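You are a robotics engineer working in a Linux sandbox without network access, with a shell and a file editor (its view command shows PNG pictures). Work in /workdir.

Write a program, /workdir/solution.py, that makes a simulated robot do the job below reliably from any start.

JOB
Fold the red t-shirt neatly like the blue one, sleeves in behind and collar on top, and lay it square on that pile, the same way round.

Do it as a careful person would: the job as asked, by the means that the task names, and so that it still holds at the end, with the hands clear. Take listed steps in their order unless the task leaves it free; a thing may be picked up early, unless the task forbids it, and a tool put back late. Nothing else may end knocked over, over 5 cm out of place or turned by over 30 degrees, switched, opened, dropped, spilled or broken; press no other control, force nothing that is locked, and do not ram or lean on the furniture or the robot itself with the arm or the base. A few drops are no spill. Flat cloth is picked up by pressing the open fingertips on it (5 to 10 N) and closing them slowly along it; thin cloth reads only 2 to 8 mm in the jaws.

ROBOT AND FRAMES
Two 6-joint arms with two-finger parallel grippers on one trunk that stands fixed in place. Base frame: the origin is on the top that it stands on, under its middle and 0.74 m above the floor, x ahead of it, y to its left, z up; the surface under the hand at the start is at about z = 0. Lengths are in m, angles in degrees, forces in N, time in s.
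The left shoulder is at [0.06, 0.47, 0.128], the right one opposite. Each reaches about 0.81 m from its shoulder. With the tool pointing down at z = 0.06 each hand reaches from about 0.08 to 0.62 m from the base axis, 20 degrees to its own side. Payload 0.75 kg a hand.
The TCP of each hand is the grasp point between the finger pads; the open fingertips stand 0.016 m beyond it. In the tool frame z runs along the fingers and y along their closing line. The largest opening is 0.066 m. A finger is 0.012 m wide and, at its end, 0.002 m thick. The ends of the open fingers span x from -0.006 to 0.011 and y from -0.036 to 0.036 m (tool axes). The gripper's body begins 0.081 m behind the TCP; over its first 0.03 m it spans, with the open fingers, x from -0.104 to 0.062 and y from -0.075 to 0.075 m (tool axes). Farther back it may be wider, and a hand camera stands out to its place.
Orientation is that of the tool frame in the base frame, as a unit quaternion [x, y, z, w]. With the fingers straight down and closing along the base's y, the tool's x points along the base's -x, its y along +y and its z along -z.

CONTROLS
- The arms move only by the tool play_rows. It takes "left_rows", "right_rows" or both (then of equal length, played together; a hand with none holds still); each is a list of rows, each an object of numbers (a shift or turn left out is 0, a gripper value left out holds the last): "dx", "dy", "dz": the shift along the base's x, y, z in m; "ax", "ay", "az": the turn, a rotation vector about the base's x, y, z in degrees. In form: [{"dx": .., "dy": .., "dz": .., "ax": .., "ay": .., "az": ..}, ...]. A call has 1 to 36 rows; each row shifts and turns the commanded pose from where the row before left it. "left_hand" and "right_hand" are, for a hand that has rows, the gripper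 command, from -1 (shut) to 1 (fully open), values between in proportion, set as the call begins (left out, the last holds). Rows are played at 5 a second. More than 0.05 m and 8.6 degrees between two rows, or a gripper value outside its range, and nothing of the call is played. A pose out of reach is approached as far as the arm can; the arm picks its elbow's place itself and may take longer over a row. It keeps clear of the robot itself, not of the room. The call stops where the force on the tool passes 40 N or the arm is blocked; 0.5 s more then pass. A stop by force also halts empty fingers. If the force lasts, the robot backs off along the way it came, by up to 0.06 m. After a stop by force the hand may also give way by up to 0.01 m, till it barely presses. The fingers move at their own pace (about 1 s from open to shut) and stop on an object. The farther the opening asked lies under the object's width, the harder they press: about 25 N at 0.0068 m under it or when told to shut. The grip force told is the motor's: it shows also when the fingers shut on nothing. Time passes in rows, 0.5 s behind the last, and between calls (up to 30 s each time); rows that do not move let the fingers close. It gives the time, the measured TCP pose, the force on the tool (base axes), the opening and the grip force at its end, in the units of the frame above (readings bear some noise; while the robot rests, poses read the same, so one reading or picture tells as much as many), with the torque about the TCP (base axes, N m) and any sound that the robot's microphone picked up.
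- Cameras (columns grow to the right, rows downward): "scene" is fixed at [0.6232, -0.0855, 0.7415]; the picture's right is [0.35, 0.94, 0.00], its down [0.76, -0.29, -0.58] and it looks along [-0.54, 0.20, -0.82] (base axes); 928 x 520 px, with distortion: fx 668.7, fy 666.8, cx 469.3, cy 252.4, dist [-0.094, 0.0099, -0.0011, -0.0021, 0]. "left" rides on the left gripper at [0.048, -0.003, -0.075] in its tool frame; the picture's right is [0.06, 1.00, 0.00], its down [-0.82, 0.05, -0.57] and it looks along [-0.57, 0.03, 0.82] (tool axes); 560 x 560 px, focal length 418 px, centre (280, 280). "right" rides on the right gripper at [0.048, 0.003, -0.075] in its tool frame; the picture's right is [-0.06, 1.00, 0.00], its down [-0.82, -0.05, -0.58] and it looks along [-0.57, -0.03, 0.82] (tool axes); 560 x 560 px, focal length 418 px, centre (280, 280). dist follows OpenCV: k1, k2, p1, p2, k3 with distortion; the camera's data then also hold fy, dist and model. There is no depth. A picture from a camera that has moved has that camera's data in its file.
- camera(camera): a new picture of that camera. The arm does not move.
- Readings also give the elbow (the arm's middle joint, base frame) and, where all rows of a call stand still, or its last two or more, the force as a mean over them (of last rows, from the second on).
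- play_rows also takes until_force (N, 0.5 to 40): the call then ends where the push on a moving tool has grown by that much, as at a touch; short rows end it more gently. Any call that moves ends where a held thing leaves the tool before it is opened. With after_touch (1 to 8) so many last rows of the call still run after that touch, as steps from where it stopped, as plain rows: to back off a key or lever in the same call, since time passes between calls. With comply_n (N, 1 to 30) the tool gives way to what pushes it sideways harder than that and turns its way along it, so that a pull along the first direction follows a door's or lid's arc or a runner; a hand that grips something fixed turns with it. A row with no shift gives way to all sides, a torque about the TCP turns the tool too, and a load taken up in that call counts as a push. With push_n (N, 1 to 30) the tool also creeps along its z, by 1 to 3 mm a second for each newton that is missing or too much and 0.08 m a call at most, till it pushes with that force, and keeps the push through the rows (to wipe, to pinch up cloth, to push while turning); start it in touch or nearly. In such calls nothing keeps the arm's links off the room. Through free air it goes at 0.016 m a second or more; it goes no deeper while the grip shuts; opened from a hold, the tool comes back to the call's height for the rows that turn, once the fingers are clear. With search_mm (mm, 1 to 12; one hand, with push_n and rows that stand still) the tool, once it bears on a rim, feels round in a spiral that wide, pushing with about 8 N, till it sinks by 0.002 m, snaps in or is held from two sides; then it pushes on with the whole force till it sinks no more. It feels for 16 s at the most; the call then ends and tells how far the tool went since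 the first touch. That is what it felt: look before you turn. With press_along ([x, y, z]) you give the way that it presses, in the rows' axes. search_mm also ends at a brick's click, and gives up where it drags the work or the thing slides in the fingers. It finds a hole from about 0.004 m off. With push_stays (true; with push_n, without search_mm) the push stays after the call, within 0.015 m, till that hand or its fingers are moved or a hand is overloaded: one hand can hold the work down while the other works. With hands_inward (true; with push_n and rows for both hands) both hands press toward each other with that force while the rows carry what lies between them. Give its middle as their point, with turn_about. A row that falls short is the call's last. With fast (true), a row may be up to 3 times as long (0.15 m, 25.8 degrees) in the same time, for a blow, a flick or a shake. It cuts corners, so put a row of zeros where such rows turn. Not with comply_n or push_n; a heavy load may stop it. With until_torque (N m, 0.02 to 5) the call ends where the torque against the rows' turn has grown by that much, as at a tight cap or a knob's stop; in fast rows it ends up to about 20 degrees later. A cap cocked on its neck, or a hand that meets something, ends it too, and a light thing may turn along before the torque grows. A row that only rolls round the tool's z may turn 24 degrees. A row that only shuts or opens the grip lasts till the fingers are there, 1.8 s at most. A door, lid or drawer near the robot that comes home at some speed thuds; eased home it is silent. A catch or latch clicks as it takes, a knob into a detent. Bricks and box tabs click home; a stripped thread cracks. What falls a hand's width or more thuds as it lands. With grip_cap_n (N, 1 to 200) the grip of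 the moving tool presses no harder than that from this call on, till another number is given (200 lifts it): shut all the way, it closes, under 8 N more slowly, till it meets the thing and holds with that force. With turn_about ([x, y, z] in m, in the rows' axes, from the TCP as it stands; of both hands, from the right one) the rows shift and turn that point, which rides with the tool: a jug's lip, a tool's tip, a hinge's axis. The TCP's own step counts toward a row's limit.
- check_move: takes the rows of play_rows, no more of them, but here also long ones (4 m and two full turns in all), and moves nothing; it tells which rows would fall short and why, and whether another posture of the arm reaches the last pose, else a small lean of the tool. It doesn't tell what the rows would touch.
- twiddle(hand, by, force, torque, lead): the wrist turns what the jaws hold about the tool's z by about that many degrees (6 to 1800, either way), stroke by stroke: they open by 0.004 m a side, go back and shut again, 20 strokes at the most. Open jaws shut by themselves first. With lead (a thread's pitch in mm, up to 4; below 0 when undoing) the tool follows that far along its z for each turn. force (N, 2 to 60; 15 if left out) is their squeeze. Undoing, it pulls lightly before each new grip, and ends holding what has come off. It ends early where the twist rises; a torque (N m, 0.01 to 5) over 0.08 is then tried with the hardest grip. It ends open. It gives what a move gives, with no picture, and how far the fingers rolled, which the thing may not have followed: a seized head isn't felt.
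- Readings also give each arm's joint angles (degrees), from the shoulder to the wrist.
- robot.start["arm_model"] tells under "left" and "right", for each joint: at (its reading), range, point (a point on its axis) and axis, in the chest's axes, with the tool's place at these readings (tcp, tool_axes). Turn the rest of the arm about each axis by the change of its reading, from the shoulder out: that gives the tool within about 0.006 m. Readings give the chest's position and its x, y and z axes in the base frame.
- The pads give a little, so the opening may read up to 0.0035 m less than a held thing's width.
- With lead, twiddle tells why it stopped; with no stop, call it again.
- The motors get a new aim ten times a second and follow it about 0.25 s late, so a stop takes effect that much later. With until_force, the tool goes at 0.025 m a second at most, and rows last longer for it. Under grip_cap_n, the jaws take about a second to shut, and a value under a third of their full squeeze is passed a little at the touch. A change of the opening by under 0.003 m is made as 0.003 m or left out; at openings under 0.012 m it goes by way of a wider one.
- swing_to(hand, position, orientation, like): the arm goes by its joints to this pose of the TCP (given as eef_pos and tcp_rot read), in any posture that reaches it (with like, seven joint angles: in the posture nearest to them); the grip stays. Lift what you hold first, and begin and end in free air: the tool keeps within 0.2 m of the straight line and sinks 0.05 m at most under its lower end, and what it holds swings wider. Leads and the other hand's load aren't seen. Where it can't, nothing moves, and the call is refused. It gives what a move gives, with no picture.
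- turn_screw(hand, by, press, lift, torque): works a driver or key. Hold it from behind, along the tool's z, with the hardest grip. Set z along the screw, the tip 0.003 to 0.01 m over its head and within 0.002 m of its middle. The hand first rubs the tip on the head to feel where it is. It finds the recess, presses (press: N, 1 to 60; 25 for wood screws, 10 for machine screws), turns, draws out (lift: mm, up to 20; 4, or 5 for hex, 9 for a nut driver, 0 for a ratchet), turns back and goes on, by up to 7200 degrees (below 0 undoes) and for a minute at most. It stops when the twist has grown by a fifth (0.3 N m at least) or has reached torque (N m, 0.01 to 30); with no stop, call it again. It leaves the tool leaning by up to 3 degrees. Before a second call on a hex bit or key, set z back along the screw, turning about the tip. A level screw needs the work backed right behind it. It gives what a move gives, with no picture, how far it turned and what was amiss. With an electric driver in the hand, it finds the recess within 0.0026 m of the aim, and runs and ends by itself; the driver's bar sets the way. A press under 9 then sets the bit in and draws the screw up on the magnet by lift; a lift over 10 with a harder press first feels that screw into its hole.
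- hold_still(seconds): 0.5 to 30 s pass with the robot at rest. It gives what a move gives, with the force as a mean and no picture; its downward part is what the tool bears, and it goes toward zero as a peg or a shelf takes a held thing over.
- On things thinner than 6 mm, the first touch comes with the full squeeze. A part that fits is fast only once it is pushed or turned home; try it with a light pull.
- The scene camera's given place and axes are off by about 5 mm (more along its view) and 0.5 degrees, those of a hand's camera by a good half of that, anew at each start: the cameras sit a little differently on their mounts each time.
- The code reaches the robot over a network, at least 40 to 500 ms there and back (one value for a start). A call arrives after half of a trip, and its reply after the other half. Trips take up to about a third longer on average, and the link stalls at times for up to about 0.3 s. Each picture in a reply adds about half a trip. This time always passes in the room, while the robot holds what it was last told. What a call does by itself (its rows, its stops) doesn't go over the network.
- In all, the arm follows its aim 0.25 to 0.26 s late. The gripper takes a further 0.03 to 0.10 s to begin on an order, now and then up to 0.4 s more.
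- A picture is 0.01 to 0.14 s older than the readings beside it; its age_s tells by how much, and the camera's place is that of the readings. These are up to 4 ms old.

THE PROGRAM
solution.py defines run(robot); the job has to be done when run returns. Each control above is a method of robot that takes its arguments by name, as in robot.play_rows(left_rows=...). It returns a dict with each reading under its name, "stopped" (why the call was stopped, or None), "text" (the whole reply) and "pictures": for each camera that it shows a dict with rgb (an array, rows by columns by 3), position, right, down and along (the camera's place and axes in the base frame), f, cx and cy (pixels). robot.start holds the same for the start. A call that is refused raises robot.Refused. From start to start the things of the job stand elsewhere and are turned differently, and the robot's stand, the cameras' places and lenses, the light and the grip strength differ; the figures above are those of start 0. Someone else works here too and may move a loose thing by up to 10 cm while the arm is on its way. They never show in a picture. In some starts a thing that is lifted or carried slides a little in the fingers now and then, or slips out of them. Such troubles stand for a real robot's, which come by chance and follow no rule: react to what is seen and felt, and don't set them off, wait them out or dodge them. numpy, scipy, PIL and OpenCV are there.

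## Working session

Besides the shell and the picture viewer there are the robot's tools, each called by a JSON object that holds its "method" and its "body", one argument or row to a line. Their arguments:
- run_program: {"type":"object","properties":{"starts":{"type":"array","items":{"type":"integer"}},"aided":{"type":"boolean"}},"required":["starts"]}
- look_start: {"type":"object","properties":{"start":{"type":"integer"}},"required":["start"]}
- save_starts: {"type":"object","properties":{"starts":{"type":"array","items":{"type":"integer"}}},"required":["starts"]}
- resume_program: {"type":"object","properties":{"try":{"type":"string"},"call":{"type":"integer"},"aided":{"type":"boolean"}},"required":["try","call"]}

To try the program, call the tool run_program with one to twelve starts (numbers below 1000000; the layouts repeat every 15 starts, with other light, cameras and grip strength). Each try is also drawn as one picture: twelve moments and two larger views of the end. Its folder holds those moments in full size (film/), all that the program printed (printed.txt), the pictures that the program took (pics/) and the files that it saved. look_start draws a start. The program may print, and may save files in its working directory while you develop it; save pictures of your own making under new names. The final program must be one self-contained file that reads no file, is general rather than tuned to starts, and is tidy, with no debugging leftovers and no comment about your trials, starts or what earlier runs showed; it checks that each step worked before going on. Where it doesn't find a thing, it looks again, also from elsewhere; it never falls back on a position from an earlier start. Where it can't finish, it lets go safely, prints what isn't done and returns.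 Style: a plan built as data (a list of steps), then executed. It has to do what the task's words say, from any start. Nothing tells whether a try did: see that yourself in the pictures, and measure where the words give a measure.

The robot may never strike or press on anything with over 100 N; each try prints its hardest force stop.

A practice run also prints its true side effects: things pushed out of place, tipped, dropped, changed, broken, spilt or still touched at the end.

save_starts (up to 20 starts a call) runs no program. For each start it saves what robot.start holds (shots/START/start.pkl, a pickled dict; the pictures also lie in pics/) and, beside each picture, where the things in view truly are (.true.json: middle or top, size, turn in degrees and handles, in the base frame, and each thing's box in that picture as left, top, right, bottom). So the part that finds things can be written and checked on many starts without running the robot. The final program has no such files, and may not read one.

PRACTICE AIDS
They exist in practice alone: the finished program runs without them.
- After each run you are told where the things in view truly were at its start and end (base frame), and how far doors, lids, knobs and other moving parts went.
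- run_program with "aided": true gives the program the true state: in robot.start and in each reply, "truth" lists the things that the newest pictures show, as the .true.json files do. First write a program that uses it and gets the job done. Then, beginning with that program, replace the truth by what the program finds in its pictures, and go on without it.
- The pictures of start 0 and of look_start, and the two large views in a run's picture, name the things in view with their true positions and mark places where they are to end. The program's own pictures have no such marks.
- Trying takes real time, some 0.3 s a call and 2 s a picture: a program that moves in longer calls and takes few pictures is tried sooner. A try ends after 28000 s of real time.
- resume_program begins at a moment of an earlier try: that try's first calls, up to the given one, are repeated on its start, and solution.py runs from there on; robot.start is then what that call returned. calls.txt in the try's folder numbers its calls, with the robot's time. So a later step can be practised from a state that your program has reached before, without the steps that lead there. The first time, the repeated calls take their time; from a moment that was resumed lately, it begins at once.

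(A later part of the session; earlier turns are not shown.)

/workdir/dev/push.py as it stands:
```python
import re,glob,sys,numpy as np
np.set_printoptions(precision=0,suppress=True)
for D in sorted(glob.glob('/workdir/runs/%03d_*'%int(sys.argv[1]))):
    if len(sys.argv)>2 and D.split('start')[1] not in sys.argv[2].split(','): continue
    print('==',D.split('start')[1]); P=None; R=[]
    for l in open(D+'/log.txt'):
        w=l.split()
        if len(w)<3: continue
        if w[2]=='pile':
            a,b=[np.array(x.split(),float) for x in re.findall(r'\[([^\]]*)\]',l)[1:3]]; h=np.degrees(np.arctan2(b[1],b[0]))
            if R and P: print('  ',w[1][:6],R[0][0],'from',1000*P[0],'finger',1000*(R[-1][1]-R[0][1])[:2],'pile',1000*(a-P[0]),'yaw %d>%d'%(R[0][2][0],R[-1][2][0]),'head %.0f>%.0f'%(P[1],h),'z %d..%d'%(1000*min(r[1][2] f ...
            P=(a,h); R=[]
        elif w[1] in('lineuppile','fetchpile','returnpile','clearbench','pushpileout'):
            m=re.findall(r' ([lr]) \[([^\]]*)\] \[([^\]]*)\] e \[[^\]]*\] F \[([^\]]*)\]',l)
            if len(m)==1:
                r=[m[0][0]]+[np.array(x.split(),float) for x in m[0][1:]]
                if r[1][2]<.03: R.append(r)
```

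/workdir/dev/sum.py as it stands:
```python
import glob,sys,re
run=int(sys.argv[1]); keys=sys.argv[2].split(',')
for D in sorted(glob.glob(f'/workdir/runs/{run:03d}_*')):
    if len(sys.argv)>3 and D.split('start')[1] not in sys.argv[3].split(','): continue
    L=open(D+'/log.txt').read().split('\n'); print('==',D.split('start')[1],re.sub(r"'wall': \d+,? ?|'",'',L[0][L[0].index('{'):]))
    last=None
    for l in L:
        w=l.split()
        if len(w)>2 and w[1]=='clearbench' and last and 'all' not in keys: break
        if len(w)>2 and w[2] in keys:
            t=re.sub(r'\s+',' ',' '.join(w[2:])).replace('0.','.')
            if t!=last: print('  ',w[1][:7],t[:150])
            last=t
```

{"method": "run_program", "body": {
  "starts": [30,31,32,33,35,36,37,39,40,41,43,56]
}}

```text
start 30: the program ran to its end; ended at 520 s after 255 calls; force stops 0; side effects: none; picture: runs/018_start30/film.png
truly, at the start (base frame, m): red merino t-shirt middle [0.375, 0.013, 0.023], its own corners (two of the hem, then the upper outer ends) [[0.284, 0.019, 0.002], [0.335, -0.057, 0.015], [0.403, -0.087, 0.011], [0.37, 0.12, 0.001]], the middle of its top edge [0.468, -0.05, 0.015], 24% lying open; white raddle middle [0.387, 0.408, 0.047], turned -90.0 degrees; folded blue t-shirt middle [0.385, -0.384, 0.03], turned -89.0 degrees; blue heddle shaft middle [0.422, 0.408, 0.047], turned -90.0 degrees; folded yellow t-shirt middle [0.391, -0.378, 0.01], turned -91.0 degrees; bare cloth beam middle [0.225, 0.408, 0.016], turned -90.0 degrees; black reed middle [0.527, 0.408, 0.047], turned -90.0 degrees
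truly, at the end (base frame, m): red merino t-shirt middle [0.394, -0.387, 0.053], its own corners (two of the hem, then the upper outer ends) [[0.482, -0.359, 0.047], [0.475, -0.4, 0.049], [0.389, -0.406, 0.051], [0.423, -0.357, 0.049]], the middle of its top edge [0.482, -0.39, 0.052], 28% lying open; folded blue t-shirt middle [0.396, -0.383, 0.03], turned -88.0 degrees; folded yellow t-shirt middle [0.395, -0.38, 0.01], turned -88.0 degrees; bare cloth beam middle [0.225, 0.408, 0.016], turned -90.0 degrees; purple spool middle [0.24, -0.565, 0.011], turned -90.0 degrees
truly, parts that move: mailer left lid wing turns from 90 (shut) to 0 (open) degrees: 0 at the start, 0 to 0 on the way, 0 at the end; mailer left back ear turns from 90 (shut) to 0 (open) degrees: 0 at the start, 0 to 0 on the way, 0 at the end; mailer lid flap turns from 90 (shut) to 0 (open) degrees: 0 at the start, 0 to 0 on the way, 0 at the end; mailer left side turns from 90 (shut) to 0 (open) degrees: 0 at the start, 0 to 0 on the way, 0 at the end; mailer lid turns from 90 (shut) to 0 (open) degrees: -0 at the start, -0 to -0 on the way, -0 at the end; mailer back wall turns from 90 (shut) to 0 (open) degrees: -0 at the start, -0 to -0 on the way, -0 at the end; mailer left front ear turns from 90 (shut) to 0 (open) degrees: -0 at the start, -0 to -0 on the way, -0 at the end; mailer right lid wing turns from 90 (shut) to 0 (open) degrees: 0 at the start, 0 to 0 on the way, 0 at the end

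start 31: the program ran to its end; ended at 428 s after 224 calls; force stops 0; side effects: none; picture: runs/018_start31/film.png
truly, at the start (base frame, m): red merino t-shirt middle [0.355, -0.129, 0.023], its own corners (two of the hem, then the upper outer ends) [[0.27, -0.161, 0.002], [0.347, -0.209, 0.015], [0.422, -0.209, 0.011], [0.306, -0.033, 0.001]], the middle of its top edge [0.466, -0.148, 0.015], 24% lying open; red heddle shaft middle [0.407, 0.258, 0.047], turned -90.0 degrees; blue heddle shaft middle [0.372, 0.258, 0.047], turned -90.0 degrees; green heddle shaft middle [0.442, 0.258, 0.047], turned -90.0 degrees; white raddle middle [0.337, 0.258, 0.047], turned -90.0 degrees; black reed middle [0.477, 0.258, 0.047], turned -90.0 degrees; yellow heddle shaft middle [0.302, 0.258, 0.047], turned -90.0 degrees; purple warp beam middle [0.239, 0.258, 0.016], turned -90.0 degrees; folded blue t-shirt middle [0.335, -0.534, 0.03], turned -89.0 degrees; folded yellow t-shirt middle [0.341, -0.528, 0.01], turned -91.0 degrees; bare cloth beam middle [0.175, 0.258, 0.016], turned -90.0 degrees
truly, at the end (base frame, m): red merino t-shirt middle [0.321, -0.542, 0.053], its own corners (two of the hem, then the upper outer ends) [[0.398, -0.527, 0.048], [0.392, -0.579, 0.052], [0.334, -0.523, 0.045], [0.351, -0.567, 0.057]], the middle of its top edge [0.413, -0.553, 0.047], 27% lying open; white raddle middle [0.337, 0.258, 0.047], turned -90.0 degrees; yellow heddle shaft middle [0.302, 0.258, 0.047], turned -90.0 degrees; blue heddle shaft middle [0.372, 0.258, 0.047], turned -90.0 degrees; red heddle shaft middle [0.407, 0.258, 0.047], turned -90.0 degrees; green heddle shaft middle [0.442, 0.258, 0.047], turned -90.0 degrees; purple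 warp beam middle [0.239, 0.258, 0.016], turned -90.0 degrees; black reed middle [0.477, 0.258, 0.047], turned -90.0 degrees; bare cloth beam middle [0.175, 0.258, 0.016], turned -90.0 degrees; folded blue t-shirt middle [0.318, -0.533, 0.03], turned -93.0 degrees; folded yellow t-shirt middle [0.317, -0.531, 0.01], turned -93.0 degrees
truly, parts that move: mailer left lid wing turns from 90 (shut) to 0 (open) degrees: 0 at the start, 0 to 0 on the way, 0 at the end; mailer left back ear turns from 90 (shut) to 0 (open) degrees: 0 at the start, 0 to 0 on the way, 0 at the end; mailer left side turns from 90 (shut) to 0 (open) degrees: 0 at the start, 0 to 0 on the way, 0 at the end; mailer lid flap turns from 90 (shut) to 0 (open) degrees: 0 at the start, 0 to 0 on the way, 0 at the end

start 32: the program ran to its end; ended at 433 s after 250 calls; force stops 0; side effects: none; picture: runs/018_start32/film.png
truly, at the start (base frame, m): red merino t-shirt middle [0.387, -0.181, 0.023], its own corners (two of the hem, then the upper outer ends) [[0.306, -0.222, 0.002], [0.388, -0.261, 0.015], [0.463, -0.252, 0.011], [0.328, -0.091, 0.001]], the middle of its top edge [0.499, -0.187, 0.015], 24% lying open; folded blue t-shirt middle [0.385, -0.534, 0.03], turned -89.0 degrees; folded yellow t-shirt middle [0.391, -0.528, 0.01], turned -91.0 degrees; yellow heddle shaft middle [0.352, 0.258, 0.047], turned -90.0 degrees; purple warp beam middle [0.289, 0.258, 0.016], turned -90.0 degrees; white raddle middle [0.387, 0.258, 0.047], turned -90.0 degrees; blue heddle shaft middle [0.422, 0.258, 0.047], turned -90.0 degrees; red heddle shaft middle [0.457, 0.258, 0.047], turned -90.0 degrees; green heddle shaft middle [0.492, 0.258, 0.047], turned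 -90.0 degrees; black reed middle [0.527, 0.258, 0.047], turned -90.0 degrees
truly, at the end (base frame, m): red merino t-shirt middle [0.381, -0.543, 0.053], its own corners (two of the hem, then the upper outer ends) [[0.442, -0.502, 0.056], [0.457, -0.559, 0.056], [0.387, -0.524, 0.045], [0.419, -0.578, 0.064]], the middle of its top edge [0.464, -0.55, 0.049], 28% lying open; yellow heddle shaft middle [0.352, 0.258, 0.047], turned -90.0 degrees; white raddle middle [0.387, 0.258, 0.047], turned -90.0 degrees; blue heddle shaft middle [0.422, 0.258, 0.047], turned -90.0 degrees; red heddle shaft middle [0.457, 0.258, 0.047], turned -90.0 degrees; green heddle shaft middle [0.492, 0.258, 0.047], turned -90.0 degrees; black reed middle [0.527, 0.258, 0.047], turned -90.0 degrees; folded blue t-shirt middle [0.38, -0.533, 0.03], turned -91.0 degrees; folded yellow t-shirt middle [0.38, -0.532, 0.01], turned -91.0 degrees
truly, parts that move: mailer left lid wing turns from 90 (shut) to 0 (open) degrees: 0 at the start, 0 to 0 on the way, 0 at the end; mailer left back ear turns from 90 (shut) to 0 (open) degrees: 0 at the start, 0 to 0 on the way, 0 at the end; mailer left side turns from 90 (shut) to 0 (open) degrees: 0 at the start, 0 to 0 on the way, 0 at the end; mailer lid flap turns from 90 (shut) to 0 (open) degrees: 0 at the start, 0 to 0 on the way, 0 at the end; mailer lid turns from 90 (shut) to 0 (open) degrees: -0 at the start, -0 to -0 on the way, -0 at the end; mailer back wall turns from 90 (shut) to 0 (open) degrees: -0 at the start, -0 to -0 on the way, -0 at the end

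start 33: the program ran to its end; ended at 479 s after 257 calls; force stops 0; side effects: none; picture: runs/018_start33/film.png
truly, at the start (base frame, m): red merino t-shirt middle [0.357, -0.228, 0.023], its own corners (two of the hem, then the upper outer ends) [[0.269, -0.251, 0.002], [0.341, -0.307, 0.015], [0.415, -0.315, 0.011], [0.319, -0.128, 0.001]], the middle of its top edge [0.465, -0.259, 0.015], 24% lying open; white raddle middle [0.387, 0.208, 0.047], turned -90.0 degrees; blue heddle shaft middle [0.422, 0.208, 0.047], turned -90.0 degrees; yellow heddle shaft middle [0.352, 0.208, 0.047], turned -90.0 degrees; red heddle shaft middle [0.457, 0.208, 0.047], turned -90.0 degrees; folded blue t-shirt middle [0.385, -0.584, 0.03], turned -89.0 degrees; green heddle shaft middle [0.492, 0.208, 0.047], turned -90.0 degrees; folded yellow t-shirt middle [0.391, -0.578, 0.01], turned -91.0 degrees; black reed middle [0.527, 0.208, 0.047], turned -90.0 degrees; purple warp beam middle [0.289, 0.208, 0.016], turned -90.0 degrees; bare cloth beam middle [0.225, 0.208, 0.016], turned -90.0 degrees
truly, at the end (base frame, m): red merino t-shirt middle [0.383, -0.604, 0.053], its own corners (two of the hem, then the upper outer ends) [[0.45, -0.569, 0.047], [0.44, -0.619, 0.049], [0.427, -0.659, 0.053], [0.424, -0.629, 0.064]], the middle of its top edge [0.484, -0.607, 0.042], 29% lying open; yellow heddle shaft middle [0.352, 0.208, 0.047], turned -90.0 degrees; white raddle middle [0.387, 0.208, 0.047], turned -90.0 degrees; blue heddle shaft middle [0.422, 0.208, 0.047], turned -90.0 degrees; red heddle shaft middle [0.457, 0.208, 0.047], turned -90.0 degrees; purple warp beam middle [0.289, 0.208, 0.016], turned -90.0 degrees; green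 heddle shaft middle [0.492, 0.208, 0.047], turned -90.0 degrees; bare cloth beam middle [0.233, 0.208, 0.016], turned -104.0 degrees; black reed middle [0.527, 0.208, 0.047], turned -90.0 degrees; folded blue t-shirt middle [0.391, -0.585, 0.03], turned -86.0 degrees
truly, parts that move: mailer left lid wing turns from 90 (shut) to 0 (open) degrees: 0 at the start, 0 to 0 on the way, 0 at the end; mailer left back ear turns from 90 (shut) to 0 (open) degrees: 0 at the start, 0 to 0 on the way, 0 at the end; mailer lid flap turns from 90 (shut) to 0 (open) degrees: 0 at the start, 0 to 0 on the way, 0 at the end; mailer left side turns from 90 (shut) to 0 (open) degrees: 0 at the start, 0 to 0 on the way, 0 at the end; mailer lid turns from 90 (shut) to 0 (open) degrees: -0 at the start, -0 to -0 on the way, -0 at the end

start 35: the program ran to its end; ended at 409 s after 236 calls; force stops 0; side effects: none; picture: runs/018_start35/film.png
truly, at the start (base frame, m): red merino t-shirt middle [0.342, -0.239, 0.023], its own corners (two of the hem, then the upper outer ends) [[0.253, -0.26, 0.002], [0.324, -0.318, 0.015], [0.398, -0.327, 0.011], [0.306, -0.138, 0.001]], the middle of its top edge [0.45, -0.272, 0.015], 24% lying open; white raddle middle [0.387, 0.208, 0.047], turned -90.0 degrees; blue heddle shaft middle [0.422, 0.208, 0.047], turned -90.0 degrees; yellow heddle shaft middle [0.352, 0.208, 0.047], turned -90.0 degrees; red heddle shaft middle [0.457, 0.208, 0.047], turned -90.0 degrees; green heddle shaft middle [0.492, 0.208, 0.047], turned -90.0 degrees; black reed middle [0.527, 0.208, 0.047], turned -90.0 degrees; purple warp beam middle [0.289, 0.208, 0.016], turned -90.0 degrees; bare cloth beam middle [0.225, 0.208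, 0.016], turned -90.0 degrees; folded blue t-shirt middle [0.385, -0.584, 0.03], turned -89.0 degrees; folded yellow t-shirt middle [0.391, -0.578, 0.01], turned -91.0 degrees
truly, at the end (base frame, m): red merino t-shirt middle [0.368, -0.592, 0.054], its own corners (two of the hem, then the upper outer ends) [[0.447, -0.591, 0.047], [0.445, -0.597, 0.054], [0.367, -0.615, 0.054], [0.395, -0.631, 0.063]], the middle of its top edge [0.453, -0.61, 0.051], 25% lying open; yellow heddle shaft middle [0.352, 0.208, 0.047], turned -90.0 degrees; white raddle middle [0.387, 0.208, 0.047], turned -90.0 degrees; blue heddle shaft middle [0.422, 0.208, 0.047], turned -90.0 degrees; purple warp beam middle [0.289, 0.208, 0.016], turned -90.0 degrees; red heddle shaft middle [0.457, 0.208, 0.047], turned -90.0 degrees; bare cloth beam middle [0.225, 0.208, 0.016], turned -90.0 degrees; green heddle shaft middle [0.492, 0.208, 0.047], turned -90.0 degrees; black reed middle [0.527, 0.208, 0.047], turned -90.0 degrees; folded blue t-shirt middle [0.368, -0.583, 0.03], turned -93.0 degrees; folded yellow t-shirt middle [0.367, -0.58, 0.01], turned -93.0 degrees
truly, parts that move: mailer left lid wing turns from 90 (shut) to 0 (open) degrees: 0 at the start, 0 to 0 on the way, 0 at the end; mailer left back ear turns from 90 (shut) to 0 (open) degrees: 0 at the start, 0 to 0 on the way, 0 at the end; mailer left side turns from 90 (shut) to 0 (open) degrees: 0 at the start, 0 to 0 on the way, 0 at the end; mailer lid flap turns from 90 (shut) to 0 (open) degrees: 0 at the start, 0 to 0 on the way, 0 at the end; mailer lid turns from 90 (shut) to 0 (open) degrees: -0 at the start, -0 to -0 on the way, -0 at the end

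start 36: the program ran to its end; ended at 384 s after 218 calls; force stops 0; side effects: none; picture: runs/018_start36/film.png
truly, at the start (base frame, m): red merino t-shirt middle [0.381, 0.16, 0.023], its own corners (two of the hem, then the upper outer ends) [[0.296, 0.126, 0.002], [0.375, 0.079, 0.015], [0.45, 0.082, 0.011], [0.33, 0.254, 0.001]], the middle of its top edge [0.492, 0.144, 0.015], 24% lying open; yellow heddle shaft middle [0.353, 0.508, 0.047], turned -90.0 degrees; white raddle middle [0.388, 0.508, 0.047], turned -90.0 degrees; blue heddle shaft middle [0.423, 0.508, 0.047], turned -90.0 degrees; purple warp beam middle [0.289, 0.508, 0.016], turned -90.0 degrees; red heddle shaft middle [0.458, 0.508, 0.047], turned -90.0 degrees; green heddle shaft middle [0.493, 0.508, 0.047], turned -90.0 degrees; folded blue t-shirt middle [0.385, -0.284, 0.03], turned -89.0 degrees; black reed middle [0.528, 0.508, 0.047], turned -90.0 degrees; folded yellow t-shirt middle [0.391, -0.279, 0.01], turned -91.0 degrees
truly, at the end (base frame, m): red merino t-shirt middle [0.373, -0.276, 0.055], its own corners (two of the hem, then the upper outer ends) [[0.446, -0.28, 0.049], [0.438, -0.302, 0.056], [0.417, -0.27, 0.049], [0.331, -0.238, 0.064]], the middle of its top edge [0.467, -0.282, 0.045], 27% lying open; folded blue t-shirt middle [0.386, -0.276, 0.03], turned -91.0 degrees; folded yellow t-shirt middle [0.383, -0.274, 0.01], turned -91.0 degrees; yellow heddle shaft middle [0.353, 0.508, 0.047], turned -90.0 degrees; white raddle middle [0.388, 0.508, 0.047], turned -90.0 degrees; purple spool middle [0.24, -0.465, 0.011], turned -90.0 degrees; blue heddle shaft middle [0.423, 0.508, 0.047], turned -90.0 degrees; red heddle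 shaft middle [0.458, 0.508, 0.047], turned -90.0 degrees; green heddle shaft middle [0.493, 0.508, 0.047], turned -90.0 degrees; blue spool middle [0.24, -0.54, 0.011], turned -90.0 degrees; black reed middle [0.528, 0.508, 0.047], turned -90.0 degrees
truly, parts that move: mailer left lid wing turns from 90 (shut) to 0 (open) degrees: 0 at the start, 0 to 0 on the way, 0 at the end; mailer left back ear turns from 90 (shut) to 0 (open) degrees: 0 at the start, 0 to 0 on the way, 0 at the end; mailer lid flap turns from 90 (shut) to 0 (open) degrees: 0 at the start, 0 to 0 on the way, 0 at the end; mailer left side turns from 90 (shut) to 0 (open) degrees: 0 at the start, 0 to 0 on the way, 0 at the end; mailer lid turns from 90 (shut) to 0 (open) degrees: -0 at the start, -0 to -0 on the way, -0 at the end; mailer left front ear turns from 90 (shut) to 0 (open) degrees: -0 at the start, -0 to -0 on the way, -0 at the end; mailer back wall turns from 90 (shut) to 0 (open) degrees: -0 at the start, -0 to -0 on the way, -0 at the end

start 37: the program ran to its end; ended at 442 s after 261 calls; force stops 0; side effects: none; picture: runs/018_start37/film.png
truly, at the start (base frame, m): red merino t-shirt middle [0.387, -0.257, 0.023], its own corners (two of the hem, then the upper outer ends) [[0.296, -0.259, 0.002], [0.354, -0.33, 0.015], [0.425, -0.354, 0.011], [0.373, -0.151, 0.001]], the middle of its top edge [0.486, -0.311, 0.015], 24% lying open; white raddle middle [0.388, 0.208, 0.047], turned -90.0 degrees; blue heddle shaft middle [0.423, 0.208, 0.047], turned -90.0 degrees; yellow heddle shaft middle [0.353, 0.208, 0.047], turned -90.0 degrees; red heddle shaft middle [0.458, 0.208, 0.047], turned -90.0 degrees; green heddle shaft middle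 [0.493, 0.208, 0.047], turned -90.0 degrees; black reed middle [0.528, 0.208, 0.047], turned -90.0 degrees; purple warp beam middle [0.289, 0.208, 0.016], turned -90.0 degrees; bare cloth beam middle [0.225, 0.208, 0.016], turned -90.0 degrees; folded blue t-shirt middle [0.385, -0.584, 0.03], turned -89.0 degrees; folded yellow t-shirt middle [0.391, -0.579, 0.01], turned -91.0 degrees
truly, at the end (base frame, m): red merino t-shirt middle [0.371, -0.595, 0.054], its own corners (two of the hem, then the upper outer ends) [[0.454, -0.576, 0.057], [0.454, -0.627, 0.05], [0.406, -0.615, 0.051], [0.379, -0.649, 0.058]], the middle of its top edge [0.462, -0.61, 0.051], 25% lying open; yellow heddle shaft middle [0.353, 0.208, 0.047], turned -90.0 degrees; white raddle middle [0.388, 0.208, 0.047], turned -90.0 degrees; blue heddle shaft middle [0.423, 0.208, 0.047], turned -90.0 degrees; red heddle shaft middle [0.458, 0.208, 0.047], turned -90.0 degrees; purple warp beam middle [0.289, 0.208, 0.016], turned -90.0 degrees; bare cloth beam middle [0.225, 0.208, 0.016], turned -90.0 degrees; green heddle shaft middle [0.493, 0.208, 0.047], turned -90.0 degrees; black reed middle [0.528, 0.208, 0.047], turned -90.0 degrees; folded blue t-shirt middle [0.383, -0.579, 0.03], turned -96.0 degrees; folded yellow t-shirt middle [0.378, -0.576, 0.01], turned -96.0 degrees
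truly, parts that move: mailer left lid wing turns from 90 (shut) to 0 (open) degrees: 0 at the start, 0 to 0 on the way, 0 at the end; mailer left back ear turns from 90 (shut) to 0 (open) degrees: 0 at the start, 0 to 0 on the way, 0 at the end; mailer left side turns from 90 (shut) to 0 (open) degrees: 0 at the start, 0 to 0 on the way, 0 at the end; mailer lid flap turns from 90 (shut) to 0 (open) degrees: 0 at the start, 0 to 0 on the way, 0 at the end; mailer lid turns from 90 (shut) to 0 (open) degrees: -0 at the start, -0 to -0 on the way, -0 at the end; mailer left front ear turns from 90 (shut) to 0 (open) degrees: -0 at the start, -0 to -0 on the way, -0 at the end

start 39: the program ran to its end; ended at 564 s after 273 calls; force stops 0; side effects: none; picture: runs/018_start39/film.png
truly, at the start (base frame, m): red merino t-shirt middle [0.337, -0.166, 0.023], its own corners (two of the hem, then the upper outer ends) [[0.26, -0.213, 0.002], [0.345, -0.246, 0.015], [0.418, -0.232, 0.011], [0.272, -0.081, 0.001]], the middle of its top edge [0.45, -0.163, 0.015], 24% lying open; red heddle shaft middle [0.407, 0.258, 0.047], turned -90.0 degrees; blue heddle shaft middle [0.372, 0.258, 0.047], turned -90.0 degrees; green heddle shaft middle [0.442, 0.258, 0.047], turned -90.0 degrees; white raddle middle [0.337, 0.258, 0.047], turned -90.0 degrees; black reed middle [0.477, 0.258, 0.047], turned -90.0 degrees; yellow heddle shaft middle [0.302, 0.258, 0.047], turned -90.0 degrees; purple warp beam middle [0.239, 0.258, 0.016], turned -90.0 degrees; folded blue t-shirt middle [0.335, -0.534, 0.03], turned -89.0 degrees; folded yellow t-shirt middle [0.341, -0.528, 0.01], turned -91.0 degrees; bare cloth beam middle [0.175, 0.258, 0.016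], turned -90.0 degrees
truly, at the end (base frame, m): red merino t-shirt middle [0.357, -0.56, 0.046], its own corners (two of the hem, then the upper outer ends) [[0.416, -0.52, 0.047], [0.429, -0.574, 0.051], [0.387, -0.535, 0.045], [0.394, -0.582, 0.056]], the middle of its top edge [0.445, -0.541, 0.042], 26% lying open; white raddle middle [0.337, 0.258, 0.047], turned -90.0 degrees; yellow heddle shaft middle [0.302, 0.258, 0.047], turned -90.0 degrees; blue heddle shaft middle [0.372, 0.258, 0.047], turned -90.0 degrees; red heddle shaft middle [0.407, 0.258, 0.047], turned -90.0 degrees; green heddle shaft middle [0.442, 0.258, 0.047], turned -90.0 degrees; black reed middle [0.477, 0.258, 0.047], turned -90.0 degrees; purple warp beam middle [0.239, 0.258, 0.016], turned -90.0 degrees; folded blue t-shirt middle [0.355, -0.509, 0.03], turned -79.0 degrees; bare cloth beam middle [0.175, 0.258, 0.016], turned -90.0 degrees; folded yellow t-shirt middle [0.363, -0.492, 0.01], turned -89.0 degrees
truly, parts that move: mailer left lid wing turns from 90 (shut) to 0 (open) degrees: 0 at the start, 0 to 0 on the way, 0 at the end; mailer left back ear turns from 90 (shut) to 0 (open) degrees: 0 at the start, 0 to 0 on the way, 0 at the end; mailer left side turns from 90 (shut) to 0 (open) degrees: 0 at the start, 0 to 0 on the way, 0 at the end; mailer lid flap turns from 90 (shut) to 0 (open) degrees: 0 at the start, 0 to 0 on the way, 0 at the end; mailer lid turns from 90 (shut) to 0 (open) degrees: -0 at the start, -0 to -0 on the way, -0 at the end

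start 40: the program ran to its end; ended at 471 s after 251 calls; force stops 0; side effects: none; picture: runs/018_start40/film.png
truly, at the start (base frame, m): red merino t-shirt middle [0.402, -0.019, 0.023], its own corners (two of the hem, then the upper outer ends) [[0.316, -0.05, 0.002], [0.393, -0.099, 0.015], [0.468, -0.1, 0.011], [0.354, 0.077, 0.001]], the middle of its top edge [0.512, -0.039, 0.015], 24% lying open; folded blue t-shirt middle [0.385, -0.434, 0.03], turned -89.0 degrees; folded yellow t-shirt middle [0.391, -0.429, 0.01], turned -91.0 degrees; yellow heddle shaft middle [0.353, 0.358, 0.047], turned -90.0 degrees; white raddle middle [0.388, 0.358, 0.047], turned -90.0 degrees; blue heddle shaft middle [0.423, 0.358, 0.047], turned -90.0 degrees; green heddle shaft middle [0.493, 0.358, 0.047], turned -90.0 degrees; black reed middle [0.528, 0.358, 0.047], turned -90.0 degrees
truly, at the end (base frame, m): red merino t-shirt middle [0.385, -0.442, 0.053], its own corners (two of the hem, then the upper outer ends) [[0.455, -0.385, 0.047], [0.452, -0.471, 0.053], [0.387, -0.491, 0.05], [0.414, -0.448, 0.054]], the middle of its top edge [0.485, -0.461, 0.041], 30% lying open; white raddle middle [0.388, 0.358, 0.047], turned -90.0 degrees; folded blue t-shirt middle [0.382, -0.425, 0.03], turned -86.0 degrees; blue heddle shaft middle [0.423, 0.358, 0.047], turned -90.0 degrees; folded yellow t-shirt middle [0.38, -0.41, 0.01], turned -92.0 degrees; red heddle shaft middle [0.458, 0.358, 0.047], turned -90.0 degrees; green heddle shaft middle [0.493, 0.358, 0.047], turned -90.0 degrees; black reed middle [0.528, 0.358, 0.047], turned -90.0 degrees
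truly, parts that move: mailer left lid wing turns from 90 (shut) to 0 (open) degrees: 0 at the start, 0 to 0 on the way, 0 at the end; mailer left back ear turns from 90 (shut) to 0 (open) degrees: 0 at the start, 0 to 0 on the way, 0 at the end; mailer lid flap turns from 90 (shut) to 0 (open) degrees: 0 at the start, 0 to 0 on the way, 0 at the end; mailer left side turns from 90 (shut) to 0 (open) degrees: 0 at the start, 0 to 0 on the way, 0 at the end; mailer lid turns from 90 (shut) to 0 (open) degrees: -0 at the start, -0 to -0 on the way, -0 at the end; mailer left front ear turns from 90 (shut) to 0 (open) degrees: -0 at the start, -0 to -0 on the way, -0 at the end

start 41: the program ran to its end; ended at 654 s after 367 calls; force stops 0; side effects: knit tee is still touched; picture: runs/018_start41/film.png
truly, at the start (base frame, m): red merino t-shirt middle [0.356, 0.22, 0.023], its own corners (two of the hem, then the upper outer ends) [[0.265, 0.213, 0.002], [0.326, 0.145, 0.015], [0.398, 0.124, 0.011], [0.336, 0.325, 0.001]], the middle of its top edge [0.457, 0.171, 0.015], 24% lying open; mailer left lid wing middle [0.339, -0.536, 0.002], turned to 0.0 degrees (shut 90.0, open 0.0); blue spool middle [0.24, -0.44, 0.011], turned -90.0 degrees; mailer left back ear middle [0.252, -0.526, 0.002], turned to 0.0 degrees (shut 90.0, open 0.0); mailer lid flap middle [0.416, -0.64, 0.002], turned to 0.0 degrees (shut 90.0, open 0.0); mailer lid middle [0.337, -0.64, 0.002], turned to -0.0 degrees (shut 90.0, open 0.0); purple spool middle [0.24, -0.365, 0.011], turned -90.0 degrees; leaflet middle [0.589, -0.64, 0.133], turned -90.0 degrees; mailer back wall middle [0.253, -0.64, 0.002], turned to -0.0 degrees (shut 90.0, open 0.0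); mailer left side middle [0.163, -0.526, 0.002], turned to 0.0 degrees (shut 90.0, open 0.0); yellow heddle shaft middle [0.353, 0.608, 0.047], turned -90.0 degrees; white raddle middle [0.388, 0.608, 0.047], turned -90.0 degrees; folded blue t-shirt middle [0.385, -0.184, 0.03], turned -89.0 degrees; blue heddle shaft middle [0.423, 0.608, 0.047], turned -90.0 degrees; mailer right lid wing middle [0.339, -0.744, 0.002], turned to 0.0 degrees (shut 90.0, open 0.0); mailer middle [0.163, -0.64, 0.002], turned -90.0 degrees
truly, at the end (base frame, m): red merino t-shirt middle [0.352, 0.129, 0.011], its own corners (two of the hem, then the upper outer ends) [[0.513, 0.275, 0.009], [0.454, 0.094, 0.011], [0.171, -0.005, 0.026], [0.466, 0.215, 0.001]], the middle of its top edge [0.359, 0.035, 0.005], 48% lying open; folded yellow t-shirt middle [0.371, -0.192, 0.01], turned -90.0 degrees; folded blue t-shirt middle [0.375, -0.193, 0.03], turned -90.0 degrees; purple spool middle [0.24, -0.365, 0.011], turned -90.0 degrees; blue spool middle [0.24, -0.44, 0.011], turned -90.0 degrees
truly, parts that move: mailer left lid wing turns from 90 (shut) to 0 (open) degrees: 0 at the start, 0 to 0 on the way, 0 at the end; mailer left back ear turns from 90 (shut) to 0 (open) degrees: 0 at the start, 0 to 0 on the way, 0 at the end; mailer lid flap turns from 90 (shut) to 0 (open) degrees: 0 at the start, 0 to 0 on the way, 0 at the end; mailer lid turns from 90 (shut) to 0 (open) degrees: -0 at the start, -0 to -0 on the way, -0 at the end; mailer back wall turns from 90 (shut) to 0 (open) degrees: -0 at the start, -0 to -0 on the way, -0 at the end; mailer left side turns from 90 (shut) to 0 (open) degrees: 0 at the start, 0 to 0 on the way, 0 at the end; mailer right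 lid wing turns from 90 (shut) to 0 (open) degrees: 0 at the start, 0 to 0 on the way, 0 at the end; mailer front wall turns from 90 (shut) to 0 (open) degrees: -0 at the start, -0 to -0 on the way, -0 at the end
enough

start 43: the program ran to its end; ended at 519 s after 268 calls; force stops 0; side effects: none; picture: runs/018_start43/film.png
truly, at the start (base frame, m): red merino t-shirt middle [0.369, -0.148, 0.023], its own corners (two of the hem, then the upper outer ends) [[0.28, -0.131, 0.002], [0.321, -0.213, 0.015], [0.385, -0.251, 0.011], [0.378, -0.041, 0.001]], the middle of its top edge [0.454, -0.222, 0.015], 24% lying open; yellow heddle shaft middle [0.353, 0.308, 0.047], turned -90.0 degrees; white raddle middle [0.388, 0.308, 0.047], turned -90.0 degrees; blue heddle shaft middle [0.423, 0.308, 0.047], turned -90.0 degrees; red heddle shaft middle [0.458, 0.308, 0.047], turned -90.0 degrees; purple warp beam middle [0.289, 0.308, 0.016], turned -90.0 degrees; folded blue t-shirt middle [0.385, -0.484, 0.03], turned -89.0 degrees; folded yellow t-shirt middle [0.391, -0.479, 0.01], turned -91.0 degrees; green heddle shaft middle [0.493, 0.308, 0.047], turned -90.0 degrees; bare cloth beam middle [0.225, 0.308, 0.016], turned -90.0 degrees; black reed middle [0.528, 0.308, 0.047], turned -90.0 degrees
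truly, at the end (base frame, m): red merino t-shirt middle [0.399, -0.509, 0.052], its own corners (two of the hem, then the upper outer ends) [[0.479, -0.454, 0.056], [0.487, -0.525, 0.05], [0.415, -0.501, 0.045], [0.433, -0.528, 0.062]], the middle of its top edge [0.489, -0.513, 0.054], 29% lying open; yellow heddle shaft middle [0.353, 0.308, 0.047], turned -90.0 degrees; white raddle middle [0.388, 0.308, 0.047], turned -90.0 degrees; blue heddle shaft middle [0.423, 0.308, 0.047], turned -90.0 degrees; red heddle shaft middle [0.458, 0.308, 0.047], turned -90.0 degrees; purple warp beam middle [0.289, 0.308, 0.016], turned -90.0 degrees; green heddle shaft middle [0.493, 0.308, 0.047], turned -90.0 degrees; bare cloth beam middle [0.225, 0.308, 0.016], turned -90.0 degrees; folded blue t-shirt middle [0.396, -0.484, 0.03], turned -79.0 degrees; black reed middle [0.528, 0.308, 0.047], turned -90.0 degrees; folded yellow t-shirt middle [0.394, -0.483, 0.01], turned -81.0 degrees
truly, parts that move: mailer left lid wing turns from 90 (shut) to 0 (open) degrees: 0 at the start, 0 to 0 on the way, 0 at the end; mailer left back ear turns from 90 (shut) to 0 (open) degrees: 0 at the start, 0 to 0 on the way, 0 at the end; mailer lid flap turns from 90 (shut) to 0 (open) degrees: 0 at the start, 0 to 0 on the way, 0 at the end; mailer left side turns from 90 (shut) to 0 (open) degrees: 0 at the start, 0 to 0 on the way, 0 at the end; mailer lid turns from 90 (shut) to 0 (open) degrees: -0 at the start, -0 to -0 on the way, -0 at the end

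start 56: the program ran to its end; ended at 735 s after 346 calls; force stops 0; side effects: knit tee is still touched; picture: runs/018_start56/film.png
truly, at the start (base frame, m): red merino t-shirt middle [0.356, 0.22, 0.023], its own corners (two of the hem, then the upper outer ends) [[0.265, 0.213, 0.002], [0.326, 0.145, 0.015], [0.398, 0.124, 0.011], [0.336, 0.325, 0.001]], the middle of its top edge [0.457, 0.171, 0.015], 24% lying open; mailer left lid wing middle [0.339, -0.536, 0.002], turned to 0.0 degrees (shut 90.0, open 0.0); mailer left back ear middle [0.252, -0.526, 0.002], turned to 0.0 degrees (shut 90.0, open 0.0); mailer lid flap middle [0.416, -0.64, 0.002], turned to 0.0 degrees (shut 90.0, open 0.0); mailer lid middle [0.337, -0.64, 0.002], turned to -0.0 degrees (shut 90.0, open 0.0); purple spool middle [0.24, -0.365, 0.011], turned -90.0 degrees; leaflet middle [0.589, -0.64, 0.133], turned -90.0 degrees; mailer back wall middle [0.253, -0.64, 0.002], turned to -0.0 degrees (shut 90.0, open 0.0); mailer left side middle [0.163, -0.526, 0.002], turned to 0.0 degrees (shut 90.0, open 0.0); folded blue t-shirt middle [0.385, -0.184, 0.03], turned -89.0 degrees; mailer right lid wing middle [0.339, -0.744, 0.002], turned to 0.0 degrees (shut 90.0, open 0.0); mailer middle [0.163, -0.64, 0.002], turned -90.0 degrees; folded yellow t-shirt middle [0.391, -0.179, 0.01], turned -91.0 degrees; mailer right back ear middle [0.252, -0.754, 0.002], turned to 0.0 degrees (shut 90.0, open 0.0); mailer front wall middle [0.074, -0.64, 0.002], turned to -0.0 degrees (shut 90.0, open 0.0); mailer right side middle [0.163, -0.754, 0.002], turned to 0.0 degrees (shut 90.0, open 0.0)
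truly, at the end (base frame, m): red merino t-shirt middle [0.383, 0.162, 0.025], its own corners (two of the hem, then the upper outer ends) [[0.302, 0.118, 0.005], [0.269, 0.068, 0.028], [0.421, 0.216, 0.002], [0.476, 0.173, 0.006]], the middle of its top edge [0.388, 0.265, 0.004], 36% lying open; folded blue t-shirt middle [0.378, -0.194, 0.03], turned -90.0 degrees; folded yellow t-shirt middle [0.376, -0.193, 0.01], turned -90.0 degrees; purple spool middle [0.24, -0.365, 0.011], turned -90.0 degrees; mailer left lid wing middle [0.339, -0.536, 0.002], turned to 0.0 degrees (shut 90.0, open 0.0); mailer left back ear middle [0.252, -0.526, 0.002], turned to 0.0 degrees (shut 90.0, open 0.0); mailer left side middle [0.163, -0.526, 0.002], turned to 0.0 degrees (shut 90.0, open 0.0)
truly, parts that move: mailer left lid wing turns from 90 (shut) to 0 (open) degrees: 0 at the start, 0 to 0 on the way, 0 at the end; mailer left back ear turns from 90 (shut) to 0 (open) degrees: 0 at the start, 0 to 0 on the way, 0 at the end; mailer lid flap turns from 90 (shut) to 0 (open) degrees: 0 at the start, 0 to 0 on the way, 0 at the end; mailer lid turns from 90 (shut) to 0 (open) degrees: -0 at the start, -0 to -0 on the way, -0 at the end; mailer back wall turns from 90 (shut) to 0 (open) degrees: -0 at the start, -0 to -0 on the way, -0 at the end; mailer left side turns from 90 (shut) to 0 (open) degrees: 0 at the start, 0 to 0 on the way, 0 at the end; mailer right lid wing turns from 90 (shut) to 0 (open) degrees: 0 at the start, 0 to 0 on the way, 0 at the end; mailer right back ear turns from 90 (shut) to 0 (open) degrees: 0 at the start, 0 to 0 on the way, 0 at the end
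enough
```

```bash
cd /workdir; python3 dev/sum.py 18 side1,laid,SETBACK,all | grep -v "not in its place\|would run into" | cut -c1-120; cd dev; python3 push.py 18 33,39,40,43,30 | grep -v "lineup\|fetch"
```

```text
== 30 {}
   layflat SETBACK the shirt lies askew
   foldfir side1 [ .214 -.021] [-.998 -.059] .004 waist .084 neck .102 taper -.148
   layonpi laid [. .005] 6.960 (.198 .196) collar -.006 .774 bare .262 .460
== 31 {}
   foldfir side1 [ .216 -.084] [-.999 -.044] .005 waist .076 neck .087 taper -.048
   layonpi laid [ .007 -.001] -2.500 (.196 .182) collar .001 .755 bare .184 .386
== 32 {}
   foldfir side1 [ .211 -.075] [-.999 .041] .006 waist .078 neck .085 taper -.081
   layonpi laid [.003 .003] .571 (.193 .182) collar -.010 .750 bare .161 .366
== 33 {}
   foldfir side1 [ .214 -.125] [-1. .004] .004 waist .089 neck .083 taper .037
   layonpi laid [-.002 -.005] -6.429 (.213 .191) collar -.002 .720 bare .155 .339
== 35 {}
   survey SETBACK there is no room to spread the shirt
   foldfir side1 [ .204 -.144] [-1. -.031] .006 waist .080 neck .090 taper -.019
   layonpi laid [ .003 -.003] -4.049 (.190 .172) collar -.004 .739 bare .153 .337
== 36 {}
   foldfir side1 [.197 .043] [-.999 .046] .008 waist .086 neck .088 taper -.067
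   layonpi laid [-.007 .005] -4.013 (.201 .187) collar -.003 .685 bare .321 .553
== 37 {}
   foldfir side1 [ .208 -.139] [-1. -.028] .004 waist .076 neck .080 taper -.031
   layonpi laid [-.003 -. ] -2.692 (.195 .170) collar -.004 .742 bare .156 .338
== 39 {}
   foldfir side1 [ .217 -.075] [-.999 -.048] .005 waist .082 neck .086 taper -.039
   fetchpi SETBACK the pile is not within reach
   layonpi laid [.001 .005] 1.082 (.195 .181) collar .000 .743 bare .130 .329
== 40 {}
   spread SETBACK a pinch caught no cloth
   foldfir side1 [ .214 -.048] [-1. .011] .005 waist .081 neck .080 taper -.037
   layonpi laid [ .003 -.004] -5.134 (.210 .188) collar -.015 .677 bare .277 .497
== 41 {}
   layflat SETBACK the shirt lies in folds
   foldfir side1 [.214 .105] [-1. -.009] .003 waist .088 neck .113 taper -.076
   layonpi laid [-.012 .009] 1.945 (.196 .197) collar .028 .748 bare .243 .457
   layonpi SETBACK the collar is not in the middle
   spread SETBACK the hem does not lie straight
== 43 {}
   layflat SETBACK the shirt lies askew
   foldfir side1 [ .214 -.026] [-1. .011] .005 waist .087 neck .090 taper -.055
   layonpi laid [ .002 -.01 ] -7.421 (.202 .202) collar -.016 .745 bare .221 .440
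== 56 {}
   layflat SETBACK the shirt lies in folds
   foldfir side1 [.215 .105] [-.999 -.039] .003 waist .094 neck .109 taper -.055
   layonpi laid [-.016 .001] 6.086 (.200 .200) collar .035 .660 bare .271 .489
   layonpi SETBACK the collar is not in the middle
   spread SETBACK the hem does not lie straight
== 30
   return r from [ 279. -105.] finger [136.  11.] pile [117.  13.] yaw 7>1 head 7>5 z 7..12 F 5.0
   return l from [396. -92.] finger [   4. -132.] pile [  -3. -119.] yaw -85>-88 head 5>-0 z 6..15 F 10.0
   return r from [ 393. -211.] finger [  -9. -195.] pile [   7. -185.] yaw -90>-89 head -0>0 z 2..13 F 7.0
== 33
   return r from [ 297. -109.] finger [123.  10.] pile [103.   8.] yaw 7>3 head 6>9 z 7..12 F 5.0
   return l from [ 400. -101.] finger [  10. -139.] pile [   8. -115.] yaw -81>-83 head 9>7 z 7..16 F 9.0
   return r from [ 408. -216.] finger [  -6. -274.] pile [  27. -260.] yaw -83>-88 head 7>7 z 3..13 F 8.0
   return r from [ 435. -476.] finger [ -13. -135.] pile [   5. -121.] yaw -83>-88 head 7>5 z 4..12 F 6.0
   return r from [ 440. -597.] finger [-73.   4.] pile [-42.  -4.] yaw 6>2 head 5>8 z 2..13 F 10.0
== 39
   return r from [295. -92.] finger [68. 11.] pile [54. 16.] yaw 13>9 head 13>14 z 9..10 F 4.0
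   return l from [349. -76.] finger [   3. -215.] pile [   0. -207.] yaw -76>-84 head 14>10 z 5..13 F 7.0
   return r from [ 349. -283.] finger [   9. -137.] pile [   2. -145.] yaw -80>-87 head 10>12 z 16..19 F 16.0
   return r from [ 351. -428.] finger [  17. -109.] pile [  11. -132.] yaw -79>-87 head 12>11 z 28..29 F 14.0
   return r from [ 362. -560.] finger [-28.  48.] pile [-1.  7.] yaw 102>97 head 11>11 z 4..13 F 4.0
   return r from [ 361. -553.] finger [-22.  41.] pile [0. 3.] yaw 101>99 head 11>12 z 4..11 F 5.0
== 40
   return r from [ 300. -109.] finger [115.   0.] pile [93. -5.] yaw 3>3 head 3>1 z 8..11 F 4.0
   return l from [ 393. -114.] finger [   5. -156.] pile [   3. -128.] yaw -89>-87 head 1>3 z 8..22 F 10.0
   return r from [ 396. -242.] finger [ -11. -204.] pile [  -7. -196.] yaw -87>-87 head 3>5 z 19..21 F 24.0
== 43
   return r from [ 305. -107.] finger [110.   9.] pile [84. 11.] yaw 7>3 head 6>7 z 8..11 F 6.0
   return l from [389. -96.] finger [  10. -150.] pile [  12. -127.] yaw -83>-85 head 7>7 z 7..16 F 8.0
   return r from [ 401. -223.] finger [  -3. -167.] pile [  13. -157.] yaw -84>-87 head 7>6 z 2..13 F 8.0
   return r from [ 414. -380.] finger [ -18. -133.] pile [ -13. -130.] yaw -84>-88 head 6>14 z 4..13 F 5.0
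   return r from [ 401. -510.] finger [-21.  38.] pile [-3.  4.] yaw 104>102 head 14>14 z 3..11 F 5.0
```

```bash
cd /workdir/dev && python3 top.py 6 320 .14 18:30,31,32,33,35,36,37,39,40,43:layonpile@-1,~returnpile@-1 18:41,56:foldacross,layonpile@-1
```

```text
(no output)
```

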